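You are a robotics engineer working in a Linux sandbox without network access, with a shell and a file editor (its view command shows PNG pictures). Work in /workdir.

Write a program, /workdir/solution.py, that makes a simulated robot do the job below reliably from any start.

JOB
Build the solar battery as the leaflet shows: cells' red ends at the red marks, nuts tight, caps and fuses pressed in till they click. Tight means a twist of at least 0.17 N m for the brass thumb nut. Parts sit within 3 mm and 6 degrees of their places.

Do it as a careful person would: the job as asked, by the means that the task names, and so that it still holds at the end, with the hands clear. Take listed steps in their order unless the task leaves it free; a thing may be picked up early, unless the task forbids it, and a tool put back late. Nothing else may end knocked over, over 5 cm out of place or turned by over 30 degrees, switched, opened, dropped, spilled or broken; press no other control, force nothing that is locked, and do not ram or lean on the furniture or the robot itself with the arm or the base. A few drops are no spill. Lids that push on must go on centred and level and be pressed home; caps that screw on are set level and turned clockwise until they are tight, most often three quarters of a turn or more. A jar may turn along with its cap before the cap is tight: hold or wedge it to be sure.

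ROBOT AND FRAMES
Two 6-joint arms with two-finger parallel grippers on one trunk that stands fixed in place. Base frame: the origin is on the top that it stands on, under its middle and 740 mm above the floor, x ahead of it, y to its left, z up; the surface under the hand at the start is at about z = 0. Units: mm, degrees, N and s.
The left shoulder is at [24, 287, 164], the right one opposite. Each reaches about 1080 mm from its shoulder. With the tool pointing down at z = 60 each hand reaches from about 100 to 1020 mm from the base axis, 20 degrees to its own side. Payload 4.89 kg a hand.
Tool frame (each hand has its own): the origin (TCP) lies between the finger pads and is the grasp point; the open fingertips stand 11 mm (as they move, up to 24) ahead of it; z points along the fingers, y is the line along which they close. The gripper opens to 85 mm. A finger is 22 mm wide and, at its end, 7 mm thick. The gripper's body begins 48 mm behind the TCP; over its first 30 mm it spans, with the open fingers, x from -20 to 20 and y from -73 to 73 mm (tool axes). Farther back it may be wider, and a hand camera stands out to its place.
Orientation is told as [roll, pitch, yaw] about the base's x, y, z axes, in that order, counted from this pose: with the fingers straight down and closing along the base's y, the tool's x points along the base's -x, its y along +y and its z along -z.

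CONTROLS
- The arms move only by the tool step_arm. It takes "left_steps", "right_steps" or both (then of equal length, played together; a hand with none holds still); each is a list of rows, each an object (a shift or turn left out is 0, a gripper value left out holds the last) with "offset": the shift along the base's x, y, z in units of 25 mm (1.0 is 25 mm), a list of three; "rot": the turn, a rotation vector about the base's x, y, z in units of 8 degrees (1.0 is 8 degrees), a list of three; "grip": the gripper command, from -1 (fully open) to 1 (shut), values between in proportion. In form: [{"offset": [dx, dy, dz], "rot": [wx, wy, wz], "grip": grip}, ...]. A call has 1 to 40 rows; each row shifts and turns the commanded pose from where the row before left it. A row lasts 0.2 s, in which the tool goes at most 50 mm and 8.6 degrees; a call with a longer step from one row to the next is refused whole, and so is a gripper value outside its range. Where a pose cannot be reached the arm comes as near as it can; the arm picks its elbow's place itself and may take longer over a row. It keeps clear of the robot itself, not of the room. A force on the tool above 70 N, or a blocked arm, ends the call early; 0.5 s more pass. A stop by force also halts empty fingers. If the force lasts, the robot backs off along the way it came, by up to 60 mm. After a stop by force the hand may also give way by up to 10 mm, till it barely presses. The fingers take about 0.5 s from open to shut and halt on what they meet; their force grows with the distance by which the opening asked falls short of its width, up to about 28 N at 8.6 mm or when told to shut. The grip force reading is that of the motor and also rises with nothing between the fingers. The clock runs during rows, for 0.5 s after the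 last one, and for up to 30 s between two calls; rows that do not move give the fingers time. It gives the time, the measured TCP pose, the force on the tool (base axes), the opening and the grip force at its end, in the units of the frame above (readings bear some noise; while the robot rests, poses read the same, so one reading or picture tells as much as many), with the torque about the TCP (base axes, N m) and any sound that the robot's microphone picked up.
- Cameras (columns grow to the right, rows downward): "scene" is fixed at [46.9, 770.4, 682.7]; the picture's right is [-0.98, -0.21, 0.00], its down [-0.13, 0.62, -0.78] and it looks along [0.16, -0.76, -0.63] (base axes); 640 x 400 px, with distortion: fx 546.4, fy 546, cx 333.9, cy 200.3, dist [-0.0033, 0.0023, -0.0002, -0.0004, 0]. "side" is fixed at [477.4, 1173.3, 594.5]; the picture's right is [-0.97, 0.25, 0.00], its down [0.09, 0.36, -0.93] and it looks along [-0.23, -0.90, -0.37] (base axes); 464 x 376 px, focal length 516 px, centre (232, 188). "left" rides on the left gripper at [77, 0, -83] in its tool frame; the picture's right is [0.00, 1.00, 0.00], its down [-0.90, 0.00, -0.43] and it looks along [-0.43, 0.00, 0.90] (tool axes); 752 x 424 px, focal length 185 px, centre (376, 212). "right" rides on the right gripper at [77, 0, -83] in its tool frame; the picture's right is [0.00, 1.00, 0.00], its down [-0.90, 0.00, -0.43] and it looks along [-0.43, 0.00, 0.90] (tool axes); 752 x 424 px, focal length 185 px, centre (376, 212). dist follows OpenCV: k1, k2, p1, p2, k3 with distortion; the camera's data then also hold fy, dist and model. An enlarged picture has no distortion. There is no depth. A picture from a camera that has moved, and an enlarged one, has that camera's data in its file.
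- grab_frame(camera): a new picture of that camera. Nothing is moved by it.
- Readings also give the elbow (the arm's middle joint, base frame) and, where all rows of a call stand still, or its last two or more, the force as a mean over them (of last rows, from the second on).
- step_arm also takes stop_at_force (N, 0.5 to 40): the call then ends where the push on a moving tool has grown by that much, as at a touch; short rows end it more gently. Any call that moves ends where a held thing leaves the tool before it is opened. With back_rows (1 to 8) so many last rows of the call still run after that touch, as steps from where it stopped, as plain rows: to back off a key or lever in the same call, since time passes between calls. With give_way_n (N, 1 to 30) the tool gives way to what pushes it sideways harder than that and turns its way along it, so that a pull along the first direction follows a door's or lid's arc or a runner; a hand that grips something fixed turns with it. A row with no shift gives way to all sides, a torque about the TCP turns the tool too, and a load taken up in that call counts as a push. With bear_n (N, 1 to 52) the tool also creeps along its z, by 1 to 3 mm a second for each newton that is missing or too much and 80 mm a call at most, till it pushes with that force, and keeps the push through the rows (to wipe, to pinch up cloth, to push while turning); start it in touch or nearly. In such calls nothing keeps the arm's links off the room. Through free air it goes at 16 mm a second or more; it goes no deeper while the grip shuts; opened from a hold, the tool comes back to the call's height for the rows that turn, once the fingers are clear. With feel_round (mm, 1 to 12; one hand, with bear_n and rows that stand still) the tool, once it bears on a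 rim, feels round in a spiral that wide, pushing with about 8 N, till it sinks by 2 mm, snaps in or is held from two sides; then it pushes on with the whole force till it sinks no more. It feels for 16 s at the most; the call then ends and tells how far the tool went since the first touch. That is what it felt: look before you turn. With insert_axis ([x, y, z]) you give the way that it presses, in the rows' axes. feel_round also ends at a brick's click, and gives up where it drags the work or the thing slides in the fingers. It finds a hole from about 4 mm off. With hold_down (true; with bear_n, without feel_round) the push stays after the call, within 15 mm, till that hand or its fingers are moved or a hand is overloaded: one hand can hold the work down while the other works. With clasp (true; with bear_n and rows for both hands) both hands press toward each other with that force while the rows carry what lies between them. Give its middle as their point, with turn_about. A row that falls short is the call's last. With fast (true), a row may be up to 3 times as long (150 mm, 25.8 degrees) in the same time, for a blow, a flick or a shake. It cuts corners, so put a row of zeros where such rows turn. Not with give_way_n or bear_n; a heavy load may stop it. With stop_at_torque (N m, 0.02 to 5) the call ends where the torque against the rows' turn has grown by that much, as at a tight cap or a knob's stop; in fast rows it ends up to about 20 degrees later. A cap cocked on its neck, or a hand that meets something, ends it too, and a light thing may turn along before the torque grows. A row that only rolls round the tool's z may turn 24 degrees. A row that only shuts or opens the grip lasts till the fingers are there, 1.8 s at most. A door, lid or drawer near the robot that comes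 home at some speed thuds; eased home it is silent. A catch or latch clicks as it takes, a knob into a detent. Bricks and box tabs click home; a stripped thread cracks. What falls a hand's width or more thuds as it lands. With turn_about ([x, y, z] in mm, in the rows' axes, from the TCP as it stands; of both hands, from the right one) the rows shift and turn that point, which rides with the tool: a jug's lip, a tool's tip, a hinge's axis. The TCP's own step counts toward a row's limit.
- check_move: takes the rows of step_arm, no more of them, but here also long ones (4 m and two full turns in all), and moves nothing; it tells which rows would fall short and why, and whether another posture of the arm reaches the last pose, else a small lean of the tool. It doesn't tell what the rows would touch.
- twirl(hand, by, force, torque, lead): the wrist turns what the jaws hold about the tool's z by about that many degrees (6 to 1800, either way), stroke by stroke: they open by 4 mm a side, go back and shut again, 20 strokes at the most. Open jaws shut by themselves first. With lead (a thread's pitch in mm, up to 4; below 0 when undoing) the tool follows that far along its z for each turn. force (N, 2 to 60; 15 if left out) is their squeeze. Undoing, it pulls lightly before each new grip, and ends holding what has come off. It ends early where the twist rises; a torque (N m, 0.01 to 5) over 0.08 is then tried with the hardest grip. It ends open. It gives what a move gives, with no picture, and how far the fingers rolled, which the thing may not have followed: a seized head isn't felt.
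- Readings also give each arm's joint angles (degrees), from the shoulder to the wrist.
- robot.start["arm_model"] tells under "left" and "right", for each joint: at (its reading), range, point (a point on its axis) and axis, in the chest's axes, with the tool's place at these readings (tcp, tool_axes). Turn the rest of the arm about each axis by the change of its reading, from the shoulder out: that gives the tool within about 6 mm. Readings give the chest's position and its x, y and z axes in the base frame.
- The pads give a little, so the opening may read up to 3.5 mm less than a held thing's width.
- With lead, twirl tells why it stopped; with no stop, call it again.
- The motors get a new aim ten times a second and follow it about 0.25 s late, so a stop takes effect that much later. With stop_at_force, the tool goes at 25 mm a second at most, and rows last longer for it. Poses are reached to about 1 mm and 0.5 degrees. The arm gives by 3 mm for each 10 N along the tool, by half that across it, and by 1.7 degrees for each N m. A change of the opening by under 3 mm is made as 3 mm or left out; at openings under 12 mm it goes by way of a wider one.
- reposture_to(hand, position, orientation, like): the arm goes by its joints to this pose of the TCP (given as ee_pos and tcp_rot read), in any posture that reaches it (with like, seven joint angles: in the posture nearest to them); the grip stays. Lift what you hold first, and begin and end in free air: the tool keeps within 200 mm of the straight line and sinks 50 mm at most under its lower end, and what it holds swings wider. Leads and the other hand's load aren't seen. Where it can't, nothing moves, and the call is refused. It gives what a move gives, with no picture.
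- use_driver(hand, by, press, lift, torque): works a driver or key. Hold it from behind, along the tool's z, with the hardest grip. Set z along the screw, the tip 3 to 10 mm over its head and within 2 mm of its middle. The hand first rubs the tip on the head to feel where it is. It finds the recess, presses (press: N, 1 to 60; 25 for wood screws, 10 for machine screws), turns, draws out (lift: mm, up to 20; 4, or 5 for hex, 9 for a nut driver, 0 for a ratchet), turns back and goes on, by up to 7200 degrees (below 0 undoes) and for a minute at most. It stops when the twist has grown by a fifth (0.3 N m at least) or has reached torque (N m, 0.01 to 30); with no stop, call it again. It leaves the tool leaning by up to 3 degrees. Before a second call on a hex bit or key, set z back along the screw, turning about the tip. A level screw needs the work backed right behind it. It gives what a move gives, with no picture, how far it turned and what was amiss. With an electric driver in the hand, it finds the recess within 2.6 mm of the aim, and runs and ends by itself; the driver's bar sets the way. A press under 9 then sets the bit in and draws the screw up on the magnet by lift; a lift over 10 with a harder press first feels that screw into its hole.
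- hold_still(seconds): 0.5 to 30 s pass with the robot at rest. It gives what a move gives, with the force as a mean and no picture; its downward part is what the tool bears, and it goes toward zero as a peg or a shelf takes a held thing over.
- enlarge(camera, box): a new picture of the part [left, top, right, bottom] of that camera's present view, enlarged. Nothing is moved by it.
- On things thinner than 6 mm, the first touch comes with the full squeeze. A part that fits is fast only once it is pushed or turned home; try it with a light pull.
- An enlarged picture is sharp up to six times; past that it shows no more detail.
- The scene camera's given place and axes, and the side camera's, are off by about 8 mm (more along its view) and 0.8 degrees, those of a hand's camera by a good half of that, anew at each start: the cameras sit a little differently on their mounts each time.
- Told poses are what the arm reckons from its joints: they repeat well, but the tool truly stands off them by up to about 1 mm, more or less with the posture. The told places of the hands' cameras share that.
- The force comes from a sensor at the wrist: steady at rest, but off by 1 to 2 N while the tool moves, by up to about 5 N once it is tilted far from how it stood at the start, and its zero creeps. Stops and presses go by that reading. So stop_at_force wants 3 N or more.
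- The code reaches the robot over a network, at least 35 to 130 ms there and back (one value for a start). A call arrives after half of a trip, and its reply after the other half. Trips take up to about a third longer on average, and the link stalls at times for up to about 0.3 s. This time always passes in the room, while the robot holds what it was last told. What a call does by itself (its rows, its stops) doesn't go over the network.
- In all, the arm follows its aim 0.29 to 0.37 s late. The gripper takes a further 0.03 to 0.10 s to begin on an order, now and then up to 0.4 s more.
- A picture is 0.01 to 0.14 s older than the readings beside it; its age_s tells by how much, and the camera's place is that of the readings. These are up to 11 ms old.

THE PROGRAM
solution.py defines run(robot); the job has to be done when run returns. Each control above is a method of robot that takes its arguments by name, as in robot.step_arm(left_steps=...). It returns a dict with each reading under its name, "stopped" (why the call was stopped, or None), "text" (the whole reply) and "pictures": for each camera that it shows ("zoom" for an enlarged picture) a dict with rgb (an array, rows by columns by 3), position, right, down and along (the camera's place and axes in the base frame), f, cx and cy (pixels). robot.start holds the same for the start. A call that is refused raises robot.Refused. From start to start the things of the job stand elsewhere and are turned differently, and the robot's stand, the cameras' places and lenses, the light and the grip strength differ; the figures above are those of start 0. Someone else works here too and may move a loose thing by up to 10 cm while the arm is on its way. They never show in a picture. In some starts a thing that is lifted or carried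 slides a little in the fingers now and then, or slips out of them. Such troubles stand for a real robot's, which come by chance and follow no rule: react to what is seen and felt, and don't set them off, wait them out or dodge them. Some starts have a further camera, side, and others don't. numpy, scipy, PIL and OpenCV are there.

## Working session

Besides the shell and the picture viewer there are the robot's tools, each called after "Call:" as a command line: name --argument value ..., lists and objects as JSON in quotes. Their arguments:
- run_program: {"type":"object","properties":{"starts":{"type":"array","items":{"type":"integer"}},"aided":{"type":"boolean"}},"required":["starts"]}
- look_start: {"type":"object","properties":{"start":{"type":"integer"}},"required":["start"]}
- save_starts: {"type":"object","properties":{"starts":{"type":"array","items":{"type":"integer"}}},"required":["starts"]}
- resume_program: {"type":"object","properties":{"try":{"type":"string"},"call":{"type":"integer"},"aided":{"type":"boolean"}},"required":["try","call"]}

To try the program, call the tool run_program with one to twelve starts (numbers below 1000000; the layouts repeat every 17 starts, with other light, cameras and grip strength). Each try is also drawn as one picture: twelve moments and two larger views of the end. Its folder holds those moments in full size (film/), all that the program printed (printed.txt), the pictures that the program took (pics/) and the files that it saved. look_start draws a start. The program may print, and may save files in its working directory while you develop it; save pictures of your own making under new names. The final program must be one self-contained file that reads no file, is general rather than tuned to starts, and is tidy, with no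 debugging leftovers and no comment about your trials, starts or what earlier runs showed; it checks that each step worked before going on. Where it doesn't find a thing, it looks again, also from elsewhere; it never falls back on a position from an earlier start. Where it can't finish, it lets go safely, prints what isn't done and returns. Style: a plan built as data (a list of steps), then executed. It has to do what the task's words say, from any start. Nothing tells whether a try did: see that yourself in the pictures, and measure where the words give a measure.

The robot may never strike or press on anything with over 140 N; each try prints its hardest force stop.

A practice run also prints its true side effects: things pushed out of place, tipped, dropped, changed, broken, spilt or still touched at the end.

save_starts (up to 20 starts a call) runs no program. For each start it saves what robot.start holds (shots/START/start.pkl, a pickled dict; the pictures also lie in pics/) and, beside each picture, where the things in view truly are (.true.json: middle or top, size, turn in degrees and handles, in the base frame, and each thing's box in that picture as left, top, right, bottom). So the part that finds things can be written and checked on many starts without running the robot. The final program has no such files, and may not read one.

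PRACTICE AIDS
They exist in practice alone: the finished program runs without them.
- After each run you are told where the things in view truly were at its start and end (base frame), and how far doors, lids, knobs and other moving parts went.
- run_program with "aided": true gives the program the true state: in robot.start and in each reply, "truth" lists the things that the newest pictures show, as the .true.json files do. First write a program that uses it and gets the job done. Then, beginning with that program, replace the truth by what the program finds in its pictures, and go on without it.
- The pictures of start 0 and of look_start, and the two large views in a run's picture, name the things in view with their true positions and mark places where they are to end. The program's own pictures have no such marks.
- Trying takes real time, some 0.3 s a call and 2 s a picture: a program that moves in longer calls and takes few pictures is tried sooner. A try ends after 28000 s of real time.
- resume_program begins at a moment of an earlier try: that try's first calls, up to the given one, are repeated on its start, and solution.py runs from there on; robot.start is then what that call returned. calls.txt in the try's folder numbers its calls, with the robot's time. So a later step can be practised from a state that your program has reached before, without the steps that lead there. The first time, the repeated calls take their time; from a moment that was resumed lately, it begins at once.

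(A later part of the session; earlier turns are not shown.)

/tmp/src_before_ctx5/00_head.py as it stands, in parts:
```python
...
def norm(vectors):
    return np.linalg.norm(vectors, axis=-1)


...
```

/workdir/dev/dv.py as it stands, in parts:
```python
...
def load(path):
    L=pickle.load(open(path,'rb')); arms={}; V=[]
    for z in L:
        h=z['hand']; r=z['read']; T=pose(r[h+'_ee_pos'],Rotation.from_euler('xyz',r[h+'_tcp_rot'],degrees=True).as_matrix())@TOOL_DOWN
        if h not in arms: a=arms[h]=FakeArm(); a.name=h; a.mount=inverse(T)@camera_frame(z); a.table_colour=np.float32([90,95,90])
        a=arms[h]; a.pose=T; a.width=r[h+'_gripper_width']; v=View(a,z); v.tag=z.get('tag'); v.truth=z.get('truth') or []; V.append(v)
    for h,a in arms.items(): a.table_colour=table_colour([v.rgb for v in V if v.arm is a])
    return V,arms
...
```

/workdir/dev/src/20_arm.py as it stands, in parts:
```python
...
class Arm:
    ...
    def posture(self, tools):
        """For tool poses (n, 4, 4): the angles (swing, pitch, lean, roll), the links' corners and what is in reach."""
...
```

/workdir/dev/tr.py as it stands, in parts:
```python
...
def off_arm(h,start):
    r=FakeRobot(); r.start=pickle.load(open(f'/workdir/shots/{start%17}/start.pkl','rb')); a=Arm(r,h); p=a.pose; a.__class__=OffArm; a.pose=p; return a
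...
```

```bash
cd /workdir/dev; cat > fs3.py <<'EOF'
from tr import *
from scipy.optimize import minimize
a=off_arm('left',12)
out=pickle.load(open('/workdir/runs/019_start12/self.pkl','rb'))
out=[o for o in out if o[1].startswith('every') or "row 6 (row 6: the arm would meet the robot's body" in o[1]]
T=np.array([o[0] for o in out]); bad=np.array(['short' in o[1] for o in out]); an,c,ok=a.posture(T)
span=norm(c[:,5]-a.root); m=span>152; T,bad,c,an=T[m],bad[m],c[m],an[m]; out=[o for o,k in zip(out,m) if k]
def dseg(P,A,B):
    d=B-A; t=np.clip(((P-A[:,None])*d[:,None]).sum(-1)/(d*d).sum(-1)[:,None],0,1); return norm(P-A[:,None]-t[...,None]*d[:,None])
def tp(pts): return np.einsum('nij,kj->nki',T[:,:3,:3],np.array(pts,float))+T[:,None,:3,3]
G={'a150':[[0,0,-150]],'a90':[[0,0,-90]],'tip':[[0,45,0],[0,-45,0]],'knk':[[0,50,-50],[0,-50,-50]],'cam':[[80,0,-96]]}
C={'col':(c[:,0],c[:,1]),'sh':(c[:,1],c[:,2]),'up':(c[:,2],c[:,3]),'fore':(c[:,4],c[:,5]),'w1':(c[:,5],c[:,6])}
D=np.array([[dseg(tp(G[k]),*C[j]).min(1) for j in C] for k in G])
print(len(T),bad.sum())
for k,d in zip(G,D): print(k,np.round(np.sort(d[:,~bad],1)[:,[0,2,8]]).tolist())
lim=np.sort(D[:,:,~bad],2)[:,:,0]
cl=(D-lim[:,:,None]); 
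for i in np.flatnonzero(bad)[np.argsort(-cl.min((0,1))[bad])][:40]:
    k,j=np.unravel_index(cl[:,:,i].argmin(),lim.shape); print(round(cl[k,j,i]),list(G)[k],list(C)[j],T[i,:3,3].round(),an[i].round(),out[i][1].split('short by')[1][:22])
EOF
python3 fs3.py
```

```text
921 73
a150 [[188.0, 196.0, 214.0], [161.0, 163.0, 172.0], [161.0, 163.0, 174.0], [131.0, 137.0, 141.0], [115.0, 119.0, 121.0]]
a90 [[144.0, 166.0, 179.0], [137.0, 144.0, 152.0], [142.0, 144.0, 153.0], [139.0, 149.0, 154.0], [138.0, 146.0, 151.0]]
tip [[89.0, 98.0, 105.0], [86.0, 96.0, 101.0], [96.0, 98.0, 106.0], [162.0, 176.0, 193.0], [162.0, 176.0, 193.0]]
knk [[115.0, 123.0, 132.0], [100.0, 106.0, 113.0], [109.0, 113.0, 117.0], [119.0, 134.0, 150.0], [119.0, 134.0, 150.0]]
cam [[117.0, 119.0, 138.0], [101.0, 105.0, 106.0], [101.0, 105.0, 111.0], [83.0, 96.0, 114.0], [83.0, 94.0, 112.0]]
21 a150 w1 [333. 413. 185.] [ 47.   7. -17. -75.]  4.0 mm and 0.0 degree
21 a150 w1 [ 40. 138.  52.] [-59.  -1.  -7. 114.]  112.0 mm and 0.0 degr
21 a150 w1 [247. 413. 197.] [44.  0.  0.  9.]  14.0 mm and 0.0 degre
20 a150 w1 [52. 96. 53.] [-69.   9.   2. -90.]  135.0 mm and 1.0 degr
20 a150 w1 [ 51. 177.  15.] [-61.  -4.   2. 125.]  133.0 mm and 0.0 degr
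20 a150 w1 [256. 467. 187.] [48. 11.  5. 68.]  28.0 mm and 0.0 degre
20 a150 w1 [203. 439.  37.] [ 50. -48.   9.  63.]  6.0 mm and 0.0 degree
15 knk col [206. 440.  57.] [ 26. -25.  22.  88.]  4.0 mm and 0.0 degree
14 tip up [246. 448. 189.] [54.  0.  0. 44.]  18.0 mm and 0.0 degre
14 tip col [162. 330.  30.] [  -4.  -38.   12. -144.]  10.0 mm and 0.0 degre
13 tip col [162. 347.  41.] [-19. -28.  24. 126.]  21.0 mm and 0.0 degre
13 knk col [197. 463.  24.] [ 67. -38.   6.  62.]  8.0 mm and 0.0 degree
10 knk up [278. 414. 174.] [44.  2. -5. 66.]  10.0 mm and 0.0 degre
10 tip col [160. 364.  59.] [-17. -43.  27. 144.]  22.0 mm and 0.0 degre
10 a150 sh [229. 268.  91.] [ -3.   9.  -2. -79.]  4.0 mm and 0.0 degree
7 tip col [135. 327. 183.] [ -37.  -11.   26. -135.]  4.0 mm and 0.0 degree
5 cam col [181. 404.  21.] [ 12. -24.  22. -56.]  6.0 mm and 0.0 degree
4 knk up [166. 301.  38.] [ 13. -52.  -2.  53.]  8.0 mm and 0.0 degree
4 knk up [226. 463.  37.] [ 61. -24.   2. 103.]  4.0 mm and 0.0 degree
2 knk col [195. 435.  28.] [ 15. -25.  28.  71.]  20.0 mm and 0.0 degre
2 a150 sh [331. 272. 182.] [ 47.  -1. -43.  99.]  14.0 mm and 0.0 degre
2 knk up [246. 469. 136.] [ 54.  -7.   3. -89.]  4.0 mm and 0.0 degree
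1 a150 sh [112. 252.  25.] [ -18.  -24.   -2. -116.]  11.0 mm and 0.0 degre
1 knk up [209. 281. 155.] [  2.  -2.  -3. -69.]  4.0 mm and 0.0 degree
1 knk col [185. 380.  34.] [ -0. -23.  23.  49.]  14.0 mm and 0.0 degre
0 knk up [ 87. 225. 162.] [-39.   0.   0. -67.]  6.0 mm and 0.0 degree
0 knk up [169. 297.  30.] [  10.  -40.   -1. -117.]  22.0 mm and 0.0 degre
0 tip up [236. 378. 187.] [ 35.   0.   0. -46.]  4.0 mm and 0.0 degree
0 tip up [ 48. 309. 188.] [-63. -33.  17.   3.]  8.0 mm and 0.0 degree
-1 cam sh [187. 332.  48.] [  9. -27.   6.  38.]  4.0 mm and 0.0 degree
-1 knk up [179. 276. 145.] [  -6.   -0.    1. -131.]  4.0 mm and 0.0 degree
-1 knk up [201. 350.  13.] [ 44. -51.  -3.  62.]  41.0 mm and 0.0 degre
-2 knk up [182. 276. 137.] [  -4.    0.    0. -135.]  4.0 mm and 0.0 degree
-2 knk up [100. 165. 133.] [ -20.  -21.  -23. -131.]  6.0 mm and 0.0 degree
-3 knk up [277. 419.  40.] [ 65. -28. -15.  49.]  17.0 mm and 0.0 degre
-3 knk up [ 70. 169. 154.] [ -32.    3.  -18. -103.]  6.0 mm and 0.0 degree
-4 tip sh [127. 315. 193.] [-36. -10.  22. -97.]  14.0 mm and 0.0 degre
-5 cam sh [ 63. 311.  43.] [-54. -44.  17.  28.]  25.0 mm and 0.0 degre
-5 tip up [300. 456. 193.] [  74.  -22.  -21. -139.]  4.0 mm and 0.0 degree
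-5 tip up [ 60. 248. 152.] [-47. -19.   4. -54.]  11.0 mm and 0.0 degre
```

```bash
cd /workdir/dev; wc -l src/*.py; cat src/00_head.py src/10_parts.py src/20_arm.py
```

```text
   70 src/00_head.py
  200 src/10_parts.py
  182 src/20_arm.py
  545 src/30_vision.py
  329 src/40_room.py
  185 src/50_bench.py
  263 src/60_job.py
 1774 total
"""Builds the solar battery: cells, clamp bar, busbars, thumb nuts, caps, fuses and guard.

Lengths are in mm, angles in degrees, poses are 4 x 4 matrices in the robot's base frame.
Parts are found by fitting solid models to the pictures of the two hand cameras.
"""
import contextlib
import dataclasses
import functools
import itertools
from dataclasses import dataclass

import cv2
import numpy as np
from scipy.spatial.transform import Rotation

X, Y, Z = np.eye(3)
TOOL_DOWN = np.diag([-1.0, 1.0, -1.0, 1.0])


class Trouble(Exception):
    """An attempt went wrong in a way that a fresh look and another attempt may mend."""


# ---------------------------------------------------------------- geometry

def pose(position=(0, 0, 0), rotation=None):
    result = np.eye(4)
    result[:3, 3] = position
    if rotation is not None:
        result[:3, :3] = rotation
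    return result


def shift(x=0.0, y=0.0, z=0.0):
    return pose((x, y, z))


def turn(axis, degrees):
    return pose(rotation=cv2.Rodrigues(np.radians(degrees) * np.asarray(axis, float))[0])


def inverse(frame):
    return pose(-frame[:3, 3] @ frame[:3, :3], frame[:3, :3].T)


def apply(frame, points):
    return np.asarray(points, float) @ frame[:3, :3].T + frame[:3, 3]


def moved(frame, step):
    """The frame shifted by step[:3] and turned about its own origin by the rotation vector step[3:]."""
    return pose(frame[:3, 3] + step[:3], turn(step[3:], 1)[:3, :3] @ frame[:3, :3])


def step_between(start, end):
    rotation = Rotation.from_matrix(end[:3, :3] @ start[:3, :3].T)
    return np.r_[end[:3, 3] - start[:3, 3], rotation.as_rotvec(degrees=True)]


def norm(vectors):
    return np.linalg.norm(vectors, axis=-1)


def unit(vectors):
    return vectors / np.maximum(norm(vectors), 1e-9)[..., None]


def angle_between(a, b):
    return np.degrees(np.arccos(np.clip(np.sum(unit(a) * unit(b), axis=-1), -1, 1)))

# ---------------------------------------------------------------- the parts

@dataclass
class Solid:
    """A box, or an upright cylinder, of one colour. bevel: the radius to which its edges are rounded."""
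    colour: str
    centre: np.ndarray
    half: np.ndarray
    round: bool = False
    bevel: float = 0.0

    @property
    def corners(self):
        if self.round:
            spin = np.radians(np.arange(0, 360, 30))
            outline = np.c_[np.cos(spin), np.sin(spin)]
        else:
            outline = np.array([(1, 1), (1, -1), (-1, -1), (-1, 1)])
        return self.centre + self.half * np.array([(x, y, z) for x, y in outline for z in (-1, 1)])


def box(colour, size, x=0, y=0, bottom=0, bevel=0):
    return Solid(colour, np.array([x, y, bottom + size[2] / 2]), np.array(size) / 2, False, bevel)


def disc(colour, diameter, height, x=0, y=0, bottom=0):
    return Solid(colour, np.array([x, y, bottom + height / 2]), np.array([diameter, diameter, height]) / 2, True)


@dataclass
class Pinch:
    """Two opposite faces by which a part can be held: those of this box across this axis of the part."""
    faces: Solid
    axis: int


@dataclass(eq=False)
class Part:
    """A kind of part, upright in its own frame.

    spots: patches of colour that give it away in a picture, each with its middle.
    symmetry: how many turns about z leave it looking the same.
    rests: the part's axes that may point up when it lies loose, those nearer to upright first.
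    """
    name: str
    solids: list
    spots: list = ()
    symmetry: int = 1
    rests: tuple = (Z,)
    pinches: tuple = ()

    def __post_init__(self):
        self.corners = np.vstack([solid.corners for solid in self.solids])
        self.centre = (self.corners.min(0) + self.corners.max(0)) / 2
        self.radius = norm(self.corners - self.centre).max()


@dataclass(eq=False)
class Thing:
    """A part in its place. support: the share of its edges that the last pictures bore out; weight: how many they were."""
    part: Part
    pose: np.ndarray
    support: float = 0.0
    weight: float = 0.0

    @property
    def tilt(self):
        return angle_between(self.pose[:3, 2], Z)

    @property
    def centre(self):
        return apply(self.pose, self.part.centre)

    @property
    def corners(self):
        return apply(self.pose, self.part.corners)


@functools.lru_cache(None)
def turns_of(part):
    """The turns that leave the part looking the same."""
    return np.array([turn(Z, spin) for spin in np.arange(0, 360, 360 / part.symmetry)])


PAINT = 0.1
ROUND = 24


def end_block(colour, sign):
    x = 109 * sign
    return [box(colour, (42, 116, 12), x, 0, 72), box("grey", (46, 124, 36), 111 * sign, 0, 36),
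            disc("brass", 18, 4, 104 * sign, 33 * sign, 84), disc("brass", 5.8, 13.3, 104 * sign, 33 * sign, 88),
            disc("any", 5, 11, 104 * sign, 0, 84), box("black", (23, 3.7, PAINT), x, -36 * sign, 84)]


def terminal(colour, sign):
    return [box(colour, (31, 32.5, 0.8), 0, 32.2 * sign, 75.2), disc("steel", 18, 3, 0, 33 * sign, 76),
            disc("any", 5.8, 11.3, 0, 33 * sign, 79)]


def busbar(colour):
    sleeve = box(colour, (24, 19, 10), bevel=2)
    holes = [disc("any", 7.2, PAINT, x, 0, 2.5) for x in (-26, 26)]
    return Part(f"{colour} busbar", [sleeve, box("copper", (70, 18, 2.5))] + holes,
                [(colour, (0, 0, 6)), ("copper", (23, 0, 1))], 2, (Z, Y, -Z),
                (Pinch(sleeve, 1), Pinch(sleeve, 2), Pinch(box(colour, (24, 19, 7), bottom=3), 0)))


def cap(colour):
    body = disc(colour, 20, 17.5)
    return Part(f"{colour} cap", [body, disc("any", 7, PAINT, bottom=-PAINT)], [(colour, (0, 0, 10))], ROUND, (Z, Y, -Z),
                (Pinch(body, 0),))


def fuse(colour):
    body = box(colour, (28, 9, 22), bevel=1.7)
    return Part(f"{colour} fuse", [body, box("steel", (22, 3, 7.5), bottom=-7.5), box("steel", (19, 1, 3.5), bottom=-11)], [(colour, (0, 0, 11))], 2,
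                (Z, Y, X, -Z), (Pinch(body, 1), Pinch(body, 0)))


BASE = Part("base", end_block("red", -1) + end_block("black", 1) + [box("grey", (268, 124, 36))]
            + [box("any", (35.2, 101.2, PAINT), x, 0, 36) for x in (-52, 0, 52)]
            + [box("red", (34, 11.4, PAINT), x, y, 36) for x, y in ((-52, -56.3), (0, 56.3), (52, -56.3))],
            [("red", (-109, 0, 84))])
CELL_CASE = box("blue", (34, 100, 75.2), bevel=2)
CELL = Part("cell", [CELL_CASE] + terminal("red", -1) + terminal("black", 1),
            [("red", (0, -32, 76)), ("blue", (0, 0, 38))], 1, (Z, Y, -Y, X, -X),
            (Pinch(box("blue", (34, 60, 40), bottom=36), 0), Pinch(box("blue", (34, 30, 76)), 2)))
BAR = Part("clamp bar", [box("any", (226, 18, 10 - PAINT)), box("white", (226, 18, PAINT), bottom=10 - PAINT)]
           + [disc("any", 6.6, PAINT, x, 0, 10) for x in (-104, 104)],
           [("white", (0, 0, 10))], 2, (Z,), (Pinch(box("any", (30, 18, 10)), 1),))
NUT_HEAD = disc("brass", 23.2, 8.5, bottom=9.5)
NUT = Part("thumb nut", [NUT_HEAD, disc("brass", 13, 9.5), disc("any", 7, PAINT, bottom=18)],
           [("brass", (0, 0, 12))], ROUND, (Z, Y, -Z), (Pinch(NUT_HEAD, 0),))
GUARD_HANDLE = box("black", (60, 16, 19), bottom=50, bevel=2.5)
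GUARD = Part("guard", [GUARD_HANDLE, box("clear", (268, 124, 50))], [("black", (0, 0, 60))], 2, (Z,),
             (Pinch(GUARD_HANDLE, 1),))
RED_BUSBAR, ORANGE_BUSBAR, BLACK_BUSBAR = busbar("red"), busbar("orange"), busbar("black")
RED_CAP, BLACK_CAP = cap("red"), cap("black")
GREEN_FUSE, YELLOW_FUSE = fuse("green"), fuse("yellow")
FAMILIES = ((GUARD, BAR, CELL), (RED_BUSBAR, ORANGE_BUSBAR, BLACK_BUSBAR), (NUT, RED_CAP, BLACK_CAP, GREEN_FUSE, YELLOW_FUSE))


def fingertip(opening):
    """How far ahead of the TCP the fingertips stand."""
    return np.sqrt(57.5 ** 2 - (opening / 2 - 5.6) ** 2) - 33


@functools.lru_cache(None)
def gripper(opening):
    tip, gap = fingertip(opening), opening / 2
    solids = [box("any", (40, 126 + opening / 4, 36), 0, 0, -84), disc("any", 80, 70, 0, 0, -150),
              box("any", (26, 34, 46), -44, 0, -124), box("any", (50, 46, 54), 75, 0, -122)]
    for sign in (-1, 1):
        solids += [box("any", (22, 7, 37), 0, sign * (gap + 3.5), tip - 37),
                   box("any", (15, 6, 30.5), 0, sign * (gap + 10), tip - 37),
                   box("any", (28, 14, 15), 0, sign * (gap + 14), tip - 37),
                   box("any", (40, 33, 24), 0, sign * (gap + 15.5), tip - 57),
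                   box("any", (40, 30, 20), 0, sign * (39 + opening / 4), -54)]
    return Part("gripper", solids)


# ---------------------------------------------------------------- the plan

@dataclass(eq=False)
class Step:
    """A part and its seat in the base's frame.

    entry: how far above its seat the part first meets the base. let_go: the height under which it has surely gone in.
    finish: what is done to it then. lean: how far the tool may lean while putting it in.
    aside: how far to the side the part is held, for the camera to see its seat.
    """
    label: str
    part: Part
    seat: np.ndarray
    entry: float
    let_go: float = 5.0
    finish: str = ""
    lean: float = 0.0
    aside: float = 0.0


PLAN = [
    Step("first cell", CELL, shift(-52, 0, 9), 27),
    Step("middle cell", CELL, shift(0, 0, 9) @ turn(Z, 180), 27),
    Step("last cell", CELL, shift(52, 0, 9), 27),
    Step("clamp bar", BAR, shift(0, 0, 84), 11),
    Step("red busbar", RED_BUSBAR, shift(-78, -33, 88), 14),
    Step("first orange busbar", ORANGE_BUSBAR, shift(-26, 33, 88), 12),
    Step("second orange busbar", ORANGE_BUSBAR, shift(26, -33, 88), 12),
    Step("black busbar", BLACK_BUSBAR, shift(78, 33, 88), 14),
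    *[Step(f"nut {number + 1}", NUT, shift(x, y, 90.3), 9.7, 7.2, "tighten")
      for number, (x, y) in enumerate(itertools.product((-52, 0, 52), (-33, 33)))],
    Step("red cap", RED_CAP, shift(-104, -33, 91.2), 10.8, 5, "press"),
    Step("black cap", BLACK_CAP, shift(104, 33, 91.2), 10.8, 5, "press"),
    Step("green fuse", GREEN_FUSE, shift(-109, 36, 84), 12, 8, "press", 45),
    Step("yellow fuse", YELLOW_FUSE, shift(109, -36, 84), 12, 8, "press", 45),
    Step("guard", GUARD, shift(0, 0, 71.2), 13, 3, aside=150),
]

# ---------------------------------------------------------------- arms

LINK_BALLS = ((3, 72), (3, 70), (8, 70), (2, 62), (7, 52), (3, 55), (2, 55), (3, 50))
HAND_BALLS = np.array([(0, 0, -90, 50), (0, 0, 0, 25), (0, 50, -50, 30), (0, -50, -50, 30), (80, 0, -96, 30)])
BALL_RADII = np.r_[[radius for count, radius in LINK_BALLS for _ in range(count)], HAND_BALLS[:, 3]]
TRUNK, LIMB, OUTER, WRIST, HAND = slice(0, 14), slice(8, None), slice(18, None), slice(22, 31), slice(27, None)


def gaps(balls, others, mine=slice(None), theirs=slice(None)):
    """The least distance between two sets of an arm's balls, for each pose."""
    mine_at, theirs_at = balls[..., mine, :], others[..., theirs, :]
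    apart = np.sqrt(abs(np.sum(mine_at ** 2, -1)[..., None] + np.sum(theirs_at ** 2, -1)[..., None, :]
                        - 2 * mine_at @ np.swapaxes(theirs_at, -1, -2)))
    return (apart - BALL_RADII[mine, None] - BALL_RADII[theirs]).min((-1, -2))


class Arm:
    """One arm: its kinematics in the elbow-up posture, its readings and its moves."""

    def __init__(self, robot, name):
        self.robot, self.name = robot, name
        self.side = 1 if name == "left" else -1
        model, chest = robot.start["arm_model"][name], np.array(robot.start["chest position"])
        joints, across = np.array(model["point"]) + chest, np.array(model["axis"][1])
        flat = joints - np.outer((joints - joints[0]) @ across, across)
        self.root = joints[0]
        self.shoulder_offset = abs((joints[1] - joints[0]) @ across)
        self.wrist_offset = abs((joints[6] - joints[0]) @ across)
        self.upper_arm, self.forearm = norm(flat[3] - flat[1]), norm(flat[4] - flat[3])
        self.wrist_link = abs((joints[6] - joints[5]) @ model["axis"][5])
        self.tool_length = abs((model["tcp"] + chest - joints[5]) @ model["axis"][6])
        self.reply, self.clicked, self.calibrated = robot.start, False, False
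        self.table_colour, self.shunned = None, []
        self.aim, self.landings = self.pose, 1
        self.mount = inverse(self.pose) @ camera_frame(robot.start["pictures"][name])
        self.focal = robot.start["pictures"][name]["f"]
        self.picture_size = np.array(robot.start["pictures"][name]["rgb"].shape[1::-1])

    def reading(self, key):
        return self.reply[f"{self.name}_{key}"]

    @property
    def pose(self):
        rotation = Rotation.from_euler("xyz", self.reading("tcp_rot"), degrees=True).as_matrix()
        return pose(self.reading("ee_pos"), rotation) @ TOOL_DOWN

    @property
    def width(self):
        return self.reading("gripper_width")

    def posture(self, tools):
        """For tool poses (n, 4, 4): the angles (swing, pitch, lean, roll), the links' corners and what is in reach."""
        along = tools[:, :3, 2]
        wrist = tools[:, :3, 3] - self.tool_length * along
        out = wrist - self.root
        radius = norm(out[:, :2])
        swing = np.arctan2(out[:, 1], out[:, 0]) + self.side * np.arcsin(np.minimum(self.wrist_offset / radius, 1))
        ahead = np.c_[np.cos(swing), np.sin(swing), 0 * swing]
        across = np.cross(Z, ahead)
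        link = unit(np.cross(along, across))
        pitch = np.arctan2(link[:, 2], np.sum(link * ahead, 1))
        lean = np.arcsin(np.clip(np.sum(along * across, 1), -1, 1))
        back = -tools[:, :3, 0]
        roll = np.arctan2(np.sum(back * np.cross(link, along), 1), np.sum(back * link, 1))
        knuckle = wrist - self.wrist_link * link
        reach, rise = np.sum((knuckle - self.root) * ahead, 1), knuckle[:, 2] - self.root[2]
        span = np.hypot(reach, rise)
        spread = (self.upper_arm ** 2 + span ** 2 - self.forearm ** 2) / (2 * self.upper_arm * span)
        slope = np.arctan2(rise, reach) + np.arccos(np.clip(spread, -1, 1))
        elbow = self.root + self.upper_arm * (np.cos(slope)[:, None] * ahead + np.sin(slope)[:, None] * Z)
        offset = -self.side * across
        corners = np.stack([self.root * [1, 1, 0] + 0 * wrist, self.root + 0 * wrist,
                            self.root + self.shoulder_offset * offset, elbow + self.shoulder_offset * offset, elbow,
                            knuckle - self.wrist_offset * offset, knuckle, wrist,
                            wrist + (self.tool_length - 110) * along], 1)
        angles = np.degrees(np.c_[swing, pitch, lean, roll])
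        in_reach = ((radius > self.wrist_offset + 25) & (span > 155) & (span < self.upper_arm + self.forearm - 12)
                    & (abs(angles) < [160, 80, 70, 166]).all(1))
        return angles, corners, in_reach

    def balls(self, tools):
        """The middles of balls that fill the arm and the hand at each tool pose; their radii are BALL_RADII."""
        corners = self.posture(tools)[1]
        links = [corners[:, link] + share * (corners[:, link + 1] - corners[:, link])
                 for link, (count, _) in enumerate(LINK_BALLS) for share in np.arange(1, count + 1) / count]
        hand = HAND_BALLS[:, :3] @ np.swapaxes(tools[:, :3, :3], 1, 2) + tools[:, None, :3, 3]
        return np.concatenate([np.stack(links, 1), hand], 1)

    def path(self, start, end, count=12):
        """Tool poses from start to end that swing round the arm's axis and keep the wrist within its range."""
        angles = self.posture(np.array([start, end]))[0]
        places = [apply(turn(Z, -swing), tool[:3, 3] - self.root) for tool, swing in zip((start, end), angles[:, 0])]
        tools = []
        for share in np.linspace(0, 1, count + 1)[1:]:
            swing, pitch, lean, roll = angles[0] + share * (angles[1] - angles[0])
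            place = places[0] + share * (places[1] - places[0])
            tools.append(shift(*self.root) @ turn(Z, swing) @ shift(*place)
                         @ turn(Y, -pitch) @ turn(X, lean) @ turn(Z, roll) @ TOOL_DOWN)
        return tools

    def rows(self, tools, pace, twist):
        rows, last = [], self.aim
        for tool in tools:
            step = step_between(last, tool)
            count = max(1, int(np.ceil(max(norm(step[:3]) / pace, norm(step[3:]) / twist))))
            rows += [{"offset": list(step[:3] / count / 25), "rot": list(step[3:] / count / 8)} for _ in range(count)]
            last = tool
        return rows

    def call(self, control, **arguments):
        self.reply = getattr(self.robot, control)(**arguments)
        self.clicked |= any(sound in str(self.reply.get("heard")) for sound in ("snap", "click"))

    def step(self, rows, **options):
        self.call("step_arm", **{f"{self.name}_steps": rows}, **options)

    def reaches(self, tools):
        """Asks the robot whether the arm can go through the poses."""
        return "fall short" not in self.robot.check_move(**{f"{self.name}_steps": self.rows(tools, 4000, 360)})["text"]

    def follow(self, tools, pace=45, opening=None, **options):
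        """Moves through the poses, pace mm to a row; tells whether the last one was reached without a stop."""
        rows = self.rows(tools, pace, 8.2)
        if opening is not None:
            rows[0]["grip"] = grip_command(opening)
        for first in range(0, len(rows), 40):
            self.step(rows[first:first + 40], **options)
            if self.reply["stopped"] or "out of reach" in self.reply["text"]:
                self.aim, self.landings = self.pose, 1
                if "left the tool" in self.reply["text"]:
                    raise Trouble("what was held has slipped out")
                return False
        miss = step_between(tools[-1], self.pose)
        self.landings = self.landings + 1 if norm(miss[:3]) < 1.5 else 1
        self.aim = moved(tools[-1], miss / min(self.landings, 4))
        return True

    def move(self, tools, **options):
        if not self.follow(tools, **options):
            raise Trouble(f"the {self.name} hand was stopped on its way")

    def lower(self, tool, force, pace=3):
        """Goes gently to a pose; tells whether it met something before."""
        return not self.follow([tool], pace, stop_at_force=force)

    def bear(self, force, seconds, **options):
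        """Pushes straight down with that force."""
        self.step([{}] * round(5 * seconds), bear_n=force, insert_axis=[0, 0, -1], **options)
        self.aim, self.landings = shift(z=-0.45 * max(self.reading("ft_force")[2], 0)) @ self.pose, 0

    def twirl(self, torque):
        """Turns what is between the jaws clockwise for a while; tells whether that torque was reached."""
        self.call("twirl", hand=self.name, by=1080, force=25, torque=torque, lead=1.0)
        self.aim, self.landings = self.pose, 0
        if self.reply["stopped"] and "torque" not in self.reply["stopped"]:
            raise Trouble(self.reply["stopped"])
        return bool(self.reply["stopped"])

    def grip(self, opening):
        self.step([{"grip": grip_command(opening)}])

    def viewpoint(self, target, height, yaw, ahead, aside, tilt=0):
        """The tool pose from which the camera, that high above the target, has it at these bearings."""
        tool = turn(Z, yaw) @ turn(Y, tilt) @ TOOL_DOWN
        ray = apply(tool, (-np.tan(np.radians(ahead)), np.tan(np.radians(aside)), 1))
        return shift(*target + ray * height / ray[2] - apply(tool, self.mount[:3, 3])) @ tool

    def picture(self, points, margin=12):
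        """A picture enlarged so far that it just shows the points."""
        local = apply(inverse(self.pose @ self.mount), points)
        pixels = self.picture_size / 2 + self.focal * local[:, :2] / np.maximum(local[:, 2:], 10)
        low, high = np.clip([pixels.min(0), pixels.max(0)], 0, self.picture_size)
        needed = high - low + 2 * margin * self.focal / np.median(local[:, 2])
        half = self.picture_size / 2 * np.clip(max(needed / self.picture_size), 1 / 6, 0.99)
        middle = np.clip((low + high) / 2, half, self.picture_size - half)
        reply = self.robot.enlarge(camera=self.name, box=[round(each) for each in np.r_[middle - half, middle + half]])
        return View(self, reply["pictures"]["zoom"])


def grip_command(opening):
    return float(np.clip(1 - 2 * opening / 85, -1, 1))
```

```bash
cd /workdir/dev; cat src/40_room.py
```

```text
# ---------------------------------------------------------------- room to move

class Relief:
    """The height of things over a patch of the table, also when they are thickened by some margins."""

    def __init__(self, things, low, high, pitch, margins):
        self.low, self.pitch = np.array(low[:2], float), pitch
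        self.shape = np.ceil((np.array(high[:2]) - self.low) / pitch).astype(int)
        heights = np.zeros(self.shape, np.float32)
        for thing in things:
            back = inverse(thing.pose)
            for solid in thing.part.solids:
                cells = self.cells(apply(thing.pose, solid.corners))
                (x0, y0), (x1, y1) = cells.min(0), cells.max(0) + 1
                if solid.half[2] > PAINT and x1 - x0 > 1 and y1 - y0 > 1:
                    places = np.moveaxis(np.mgrid[x0:x1, y0:y1, :1][..., 0], 0, -1) * pitch + [*self.low, 500]
                    drop = cast([solid], apply(back, places), np.broadcast_to(-back[:3, 2], places.shape))[0]
                    heights[x0:x1, y0:y1] = np.maximum(heights[x0:x1, y0:y1], 500 - drop)
        sizes = [2 * round(margin / pitch) + 1 for margin in margins]
        self.levels = [cv2.dilate(heights, cv2.getStructuringElement(cv2.MORPH_ELLIPSE, (size, size))) for size in sizes]

    def cells(self, points):
        return np.clip(np.rint((points[..., :2] - self.low) / self.pitch).astype(int), 0, self.shape - 1)

    def headroom(self, points):
        """For each margin, how far the points lie above the things."""
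        cells = self.cells(points)
        flat = cells[..., 0] * self.shape[1] + cells[..., 1]
        return np.array([points[..., 2] - level.ravel()[flat] for level in self.levels])


class Table:
    """What a survey shows besides the parts: where the table is bare, the trays and the leaflet."""
    PITCH = 4

    def __init__(self, views):
        self.grid = np.moveaxis(np.mgrid[0:700:self.PITCH, -1100:1300:self.PITCH, 6:7][..., 0], 0, -1).astype(float)
        self.elbow_room = self.PITCH * cv2.distanceTransform(self.seen(views, "table", (1, 1)), cv2.DIST_L2, 3)
        self.fixtures, self.back = [], 560
        for patch in self.patches(self.seen(views, "wood", (5, 5)), 8000):
            (x, y), (length, width), angle = cv2.minAreaRect(patch.astype(np.float32))
            rims = [box("any", (5, width + 2, 10.5), side * (length - 3) / 2) for side in (-1, 1)]
            rims += [box("any", (length + 2, 5, 10.5), 0, side * (width - 3) / 2) for side in (-1, 1)]
            self.fixtures.append(Thing(Part("tray", [box("any", (length, width, 6))] + rims), shift(x, y) @ turn(Z, angle)))
        strips = self.patches(self.seen(views, "paper", (1, 70)) * (self.grid[..., 0] > 450), 1000)
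        for patch in sorted(strips, key=lambda strip: strip[:, 0].min())[:1]:
            self.back = patch[:, 0].min()
            sheet = Part("leaflet", [box("any", (300, np.ptp(patch[:, 1]) + 20, 8), 150, 0, -4)])
            self.fixtures.append(Thing(sheet, shift(self.back, (patch[:, 1].min() + patch[:, 1].max()) / 2) @ turn(Y, -50)))

    def seen(self, views, colour, least):
        """Where some view shows the colour, in patches of at least that many cells each way."""
        mask = np.uint8(np.max([view.likeness_at(self.grid, colour) > 0.5 for view in views], 0))
        mask = cv2.morphologyEx(mask, cv2.MORPH_CLOSE, np.ones((3, 3)))
        return cv2.morphologyEx(mask, cv2.MORPH_OPEN, np.ones(least))

    def patches(self, mask, least_area):
        _, labels, stats, _ = cv2.connectedComponentsWithStats(np.uint8(mask))
        areas = stats[1:, cv2.CC_STAT_AREA] * self.PITCH ** 2
        return [self.grid[labels == index + 1][:, :2] for index in np.argsort(-areas) if areas[index] > least_area]

    def free_spots(self, thing, others, goal):
        """Places, some way apart, where the thing would have the bare table to itself, each with a cost."""
        spots, room = self.grid[::5, ::5].reshape(-1, 3) * [1, 1, 0], self.elbow_room[::5, ::5].ravel()
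        for other in others:
            local = apply(inverse(other.pose), spots + other.centre * Z) - other.part.centre
            apart = norm(np.maximum(abs(local) - np.ptp(other.part.corners, axis=0) / 2, 0))
            room = np.minimum(room, apart - 0.4 * other.corners[:, 2].max())
        room, away = room - thing.part.radius, norm(spots - thing.centre)
        usable = (spots[:, 0] > 100) & (spots[:, 0] < self.back - 20) & (room > 15) & (away > 50)
        costs = np.maximum(50 - room, 0) / 25 + away / 800 + norm(spots - goal) / 250
        chosen = []
        for index in np.flatnonzero(usable)[np.argsort(costs[usable])]:
            if len(chosen) < 10 and all(norm(spots[index] - place) > 90 for place, _ in chosen):
                chosen.append((spots[index], costs[index]))
        return chosen


class Room:
    """Where the arms may go: clear of themselves, the walls and the fixed cameras. While one works, the other stands aside."""

    def __init__(self, robot, arms):
        self.arms = arms
        self.cameras = np.array([picture["position"] for name, picture in robot.start["pictures"].items()
                                 if name in ("scene", "side")])
        self.sides = (min(arms[1].pose[1, 3] - 470, -520), max(arms[0].pose[1, 3] + 250, 900))
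        self.stands, self.parked = {}, {}
        for arm in arms:
            stands = np.array([shift(*arm.root[:2]) @ turn(Z, arm.side * swing) @ shift(reach, -arm.side * arm.wrist_offset, 270)
                               @ turn(Z, -arm.side * swing / 2) @ TOOL_DOWN
                               for swing, reach in ((65, 380), (95, 300), (45, 330), (30, 400), (15, 400), (0, 400), (-15, 400))])
            self.stands[arm] = stands[np.argsort(self.leeway(arm, arm.balls(stands)) < 5, kind="stable")[:3]]
            self.stands[arm] = self.stands[arm][np.r_[True, self.leeway(arm, arm.balls(self.stands[arm][1:])) >= 5]]

    def other(self, arm):
        return self.arms[arm is self.arms[0]]

    def leeway(self, arm, balls):
        """For each pose, how far the arm is from coming too near itself or the room."""
        limb, radii = balls[:, LIMB], BALL_RADII[LIMB]
        return np.min([gaps(balls, balls, HAND, TRUNK) - 26,
                       (limb[..., 1] - radii).min(1) - self.sides[0], self.sides[1] - (limb[..., 1] + radii).max(1),
                       730 - (limb[..., 0] + radii).max(1),
                       (norm(limb[..., :2] - [-40, 0]) - radii).min(1) - 35,
                       (norm(limb[:, :, None] - self.cameras).min(2) - radii).min(1) - 70], 0)

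    def passing(self, arm, balls):
        """For each stand of the other arm and each pose, how far the arm is from coming too near it."""
        other = self.other(arm)
        return np.array([gaps(balls, stand, OUTER) - 28 for stand in other.balls(self.stands[other])])

    def strain(self, arm, tools):
        """A cost for each tool pose: small where the arm is at ease, infinite where it can't or mustn't be."""
        angles, corners, in_reach = arm.posture(tools)
        balls = arm.balls(tools)
        room = np.minimum(self.leeway(arm, balls), self.passing(arm, balls).max(0))
        cost = (np.clip(1 - room / 30, 0, 1) + np.clip(abs(angles[:, 3]) - 140, 0, 30) / 60
                + np.clip(norm(corners[:, -1] - arm.root) - 680, 0, 200) / 150)
        for tool, penalty in arm.shunned:
            along = (norm(tools[:, :3, 3] - tool[:3, 3]) < 20) & (angle_between(tools[:, :3, 2], tool[:3, 2]) < 10)
            cost += np.where(along, np.where(angle_between(tools[:, :3, 0], tool[:3, 0]) < 25, penalty, min(penalty / 5, 2)), 0)
        return np.where(in_reach & (room > 0), cost, np.inf)

    def way(self, arm, start, end):
        """Poses that lead from start to end, if need be by a bow round the arm's own column or away from the wall."""
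        direct = arm.path(start, end)
        middle = direct[len(direct) // 2 - 1]
        outward = unit((middle[:3, 3] - arm.root) * [1, 1, 0])
        vias = [shift(*bow * outward) @ middle for bow in (0, -60, 60, -130, 130, -220)]
        ways = np.array([arm.path(start, via, 6) + arm.path(via, end, 6) for via in vias])
        return ways[np.isinf(self.strain(arm, ways.reshape(-1, 4, 4))).reshape(len(ways), -1).sum(1).argmin()]

    def stand_for(self, arm, tools):
        """The number of the stand at which the other arm leaves the most room for these poses."""
        other = self.other(arm)
        room = np.minimum(self.passing(arm, arm.balls(np.array(tools))).min(1), 25)
        return np.argmax(room + 4 * (np.arange(len(room)) == self.parked.get(other)))


# ---------------------------------------------------------------- choosing grips

def tip_height(tools, openings):
    """The height of the fingertips' lowest corner at each tool pose."""
    across, closing, along, height = np.moveaxis(tools[..., 2, :], -1, 0)
    return height + fingertip(openings) * along - 11 * abs(across) - (openings / 2 + 7) * abs(closing)


@functools.lru_cache(None)
def grips_of(part):
    """Ways to hold a part: the tool's poses in the part's frame, the widths, and costs for the poorer holds."""
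    grips = []
    for number, pinch in enumerate(part.pinches):
        faces, closing = pinch.faces, np.eye(3)[pinch.axis]
        width, area = 2 * faces.half[pinch.axis], 4 * faces.half.prod() / faces.half[pinch.axis]
        face = np.insert(list(itertools.product(np.linspace(-0.95, 0.95, 20), repeat=2)), pinch.axis, 0, 1) * faces.half
        face[:, 1] *= 0.2 if faces.round else 1
        pads = np.array(list(itertools.product((-11, 0, 11), (-width / 2 - 3, width / 2 + 3), (1, -8, -16))))
        turns = [(turn(Z, spin), np.eye(4)) for spin in range(0, 360, 15)] if faces.round else \
            [(np.eye(4), turn(Z, spin)) for spin in (0, 180)]
        pitch = 2 if faces.round or area > 500 else 1
        for slant in range(0, 360, 15):
            along = apply(turn(closing, slant), -X if pinch.axis == 2 else -Z)
            axes, extent = np.c_[np.cross(closing, along), closing, along], abs(along) @ faces.half
            offsets = np.arange(-10, 11, 2.5 * pitch) if slant % 90 else [0]
            depths = np.arange(4.5, min(17, 2 * extent - 1.9), pitch)
            tips = np.array([(offset, 0, depth - extent) for offset in offsets for depth in depths])
            relative = face @ axes - tips[:, None]
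            held = (relative[..., 2] < 0) & (abs(relative[..., 0]) < 11)
            hold = held.mean(1) * area
            costs = (3 * np.maximum(1 - hold / min(0.7 * area, 300), 0) + 0.3 * number
                     + abs(held @ face @ axes[:, 0]) / np.maximum(held.sum(1), 1) / 8)
            points = faces.centre + (tips[:, None] + pads) @ axes.T
            free = ((part.corners - faces.centre) @ along).min() > tips[:, 2] - 48
            for solid in part.solids:
                free &= (abs(points - solid.centre) > solid.half).any(2).all(1)
            for index in np.flatnonzero(free & (hold > 45)):
                tool = pose(faces.centre + axes @ (tips[index] - fingertip(width) * Z), axes)
                grips += [(before @ tool @ after, width, costs[index]) for before, after in turns]
    return tuple(np.array(each) for each in zip(*grips))


def rough_grips(thing):
    """Ways to seize a thing by its outline from any side, just to move it; in the form that grips_of gives."""
    outline = apply(thing.pose, np.vstack([solid_edges(solid, 999 * X, 2)[0] for solid in thing.part.solids]))
    bottom, top = outline[:, 2].min(), outline[:, 2].max()
    middle = apply(thing.pose, thing.part.pinches[0].faces.centre)
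    pad = np.array([(x, 0, -back) for x in range(-11, 12, 2) for back in range(20)])
    grips = []
    for yaw, lean, depth, offset in itertools.product(range(0, 360, 15), range(-45, 46, 15), (7, 11, 16), (0, -5, 5)):
        tool = turn(Z, yaw) @ turn(Y, lean) @ TOOL_DOWN
        points = apply(tool, pad)
        rise = max(top - depth, bottom + 2) - points[:, 2].min()
        held = points[points[:, 2] + rise < top]
        if len(held) > 10:
            tool = shift(*(middle - held.mean(0) + offset * apply(turn(Z, yaw), X))[:2], rise) @ tool
            local = apply(inverse(tool), outline)
            between = local[(abs(local[:, 0]) < 13) & (local[:, 2] < 2), 1]
            if len(between):
                width = min(3 * np.ceil(np.ptp(between) / 3), 99)
                tool = tool @ shift(0, (between.min() + between.max()) / 2, -fingertip(width))
                grips.append((inverse(thing.pose) @ tool, width, width / 20 + abs(offset) / 8 + 30 / len(held)))
    return tuple(np.array(each) for each in zip(*grips))


@functools.lru_cache(None)
def hand_points(opening):
    solids = gripper(opening).solids
    return np.vstack([solid_edges(solid, 999 * X, 5)[0] for solid in solids] + [gripper(opening).corners])


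def leans(tools):
    return angle_between(tools[..., :3, 2], -Z)


@dataclass
class Carry:
    """How a thing is taken and where it goes.

    grip: the tool's pose in the thing's frame. staged: it goes to the table. rough: it is held by its outline.
    """
    cost: float
    arm: Arm
    grip: np.ndarray
    width: float
    opening: float
    target: np.ndarray = None
    staged: bool = False
    rough: bool = False


class Surroundings:
    """The things that a hand has to keep clear of, and what it costs to be among them."""
    STEEPEST = 52
    RELEASE = 5

    def __init__(self, room, things):
        self.room, self.things = room, things
        self.coarse = Relief(things, (-100, -1200), (900, 1400), 6, (45,))
        self.top = 22 + max([100] + [thing.corners[:, 2].max() for thing in things if thing.part.name != "leaflet"])

    def close_up(self, point):
        return Relief(self.things, point - 260, point + 260, 1, (1.4, 3, 7))

    def lifted(self, tools, load=None):
        """The tool poses raised, if need be, until the hand and its load (points in the tool's frame) clear everything."""
        points = np.vstack([gripper(30).corners] + ([] if load is None else [load]))
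        points = points @ np.swapaxes(tools[:, :3, :3], 1, 2) + tools[:, None, :3, 3]
        tools = tools.copy()
        tools[:, 2, 3] += np.maximum(np.maximum(self.top - points[..., 2], 10 - self.coarse.headroom(points)[0]).max(1), 0)
        return tools

    def arm_cost(self, arm, tools, load=None):
        cost = np.maximum(self.room.strain(arm, tools), self.room.strain(arm, self.lifted(tools, load)))
        wrist_room = self.coarse.headroom(arm.balls(tools)[:, WRIST])[0] - BALL_RADII[WRIST]
        return np.where((wrist_room.min(1) > 0) & (leans(tools) < self.STEEPEST), cost + leans(tools) / 25, np.inf)

    @staticmethod
    def hand_cost(relief, tools, openings):
        points = np.vstack([hand_points(round(opening)) for opening in openings])
        touches = np.hstack([relief.headroom(points @ np.swapaxes(some[:, :3, :3], 1, 2) + some[:, None, :3, 3]).min(-1) < 1
                             for some in np.array_split(tools, 1 + len(tools) // 100)])
        return np.where(touches[0], np.inf, 0.9 * touches[1] + 0.4 * touches[2])

    def takes(self, thing, arms, grips, widths, costs):
        """Ways to take the thing with these grips, the cheapest first."""
        tools, floor = thing.pose @ grips, np.clip(thing.corners[:, 2].min(), 0, 6)
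        usable = np.flatnonzero((leans(tools) < self.STEEPEST) & (abs(tools[:, 2, 1]) < 0.35)
                                & (tip_height(tools, widths) > floor + 1) & (widths < 80))
        relief = self.close_up(thing.centre)
        found = []
        for width in set(widths[usable]):
            some = usable[widths[usable] == width]
            by_arm = [self.arm_cost(arm, tools[some]) + costs[some] + 0.1 * abs(tools[some, 2, 1]) * 57 for arm in arms]
            worth_it = np.argsort(np.min(by_arm, 0))[:min(600, np.isfinite(np.min(by_arm, 0)).sum())]
            if not len(worth_it):
                continue
            openings = [min(width + extra, 85) for extra in (16, 8)]
            by_opening = np.array([self.hand_cost(relief, tools[some[worth_it]], (width, opening)) + extra_cost
                                   for opening, extra_cost in zip(openings, (0, 0.5))])
            for arm, arm_costs in zip(arms, by_arm):
                found += [Carry(cost, arm, grips[index], width, openings[choice]) for cost, index, choice
                          in zip(arm_costs[worth_it] + by_opening.min(0), some[worth_it], by_opening.argmin(0))
                          if np.isfinite(cost)]
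        return sorted(found, key=lambda carry: carry.cost)

    def with_target(self, part, carry, targets, relief, extra=0.0):
        """The carry with the cheapest of the targets."""
        tools = targets @ carry.grip
        costs = self.arm_cost(carry.arm, tools, apply(inverse(carry.grip), part.corners)) + extra
        costs = costs + abs(carry.arm.posture(tools)[0][:, 3]) / 900
        near = np.argsort(costs)[:24]
        costs = costs[near] + self.hand_cost(relief, tools[near], (carry.width + self.RELEASE,))
        return dataclasses.replace(carry, cost=carry.cost + costs.min(), target=targets[near[costs.argmin()]])

    def to_seat(self, thing, step, seat, arms):
        """The cheapest way to carry the thing straight to its seat, or None."""
        targets, relief = seat @ turns_of(step.part), self.close_up(seat[:3, 3])
        grips, widths, costs = grips_of(thing.part)
        suit = (leans(grips) <= step.lean + 1) & (abs(grips[:, 2, 1]) < 0.1) & (tip_height(grips, widths) > 1)
        takes = self.takes(thing, arms, grips[suit], widths[suit], costs[suit])
        best = None
        for arm in arms:
            for carry in [each for each in takes if each.arm is arm][:40]:
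                if best is None or carry.cost < best.cost - 0.15:
                    carry = self.with_target(thing.part, carry, targets, relief)
                    best = carry if carry.cost < (best.cost if best else np.inf) else best
        return best

    def to_table(self, thing, ways, rest, spots):
        """Ways to take the thing with one of these grips and set it down in that pose on one of the spots, cheapest first."""
        rests = rest @ turns_of(thing.part)

        def rest_for(grips):
            return rests[np.argmin(grips[..., :3, 2] @ rests[:, 2, :3].T, -1)]

        grips, widths, costs = ways
        tools = rest_for(grips) @ grips
        suit = (leans(tools) < self.STEEPEST) & (abs(tools[:, 2, 1]) < 0.35) & (tip_height(tools, widths) > 1)
        takes = self.takes(thing, self.room.arms, grips[suit], widths[suit], costs[suit])
        takes = [carry for arm in self.room.arms for carry in [each for each in takes if each.arm is arm][:2]]
        carries = []
        for place, extra in spots if takes else ():
            relief = Relief(self.things, place - 200, place + 200, 3, (3, 6, 12))
            places = np.array([shift(*place) @ turn(Z, spin) for spin in range(0, 360, 30)])
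            carries.append(min((self.with_target(thing.part, carry, places @ rest_for(carry.grip), relief, extra)
                                for carry in takes), key=lambda carry: carry.cost))
        return sorted((dataclasses.replace(carry, staged=True) for carry in carries if np.isfinite(carry.cost)),
                      key=lambda carry: carry.cost)
```

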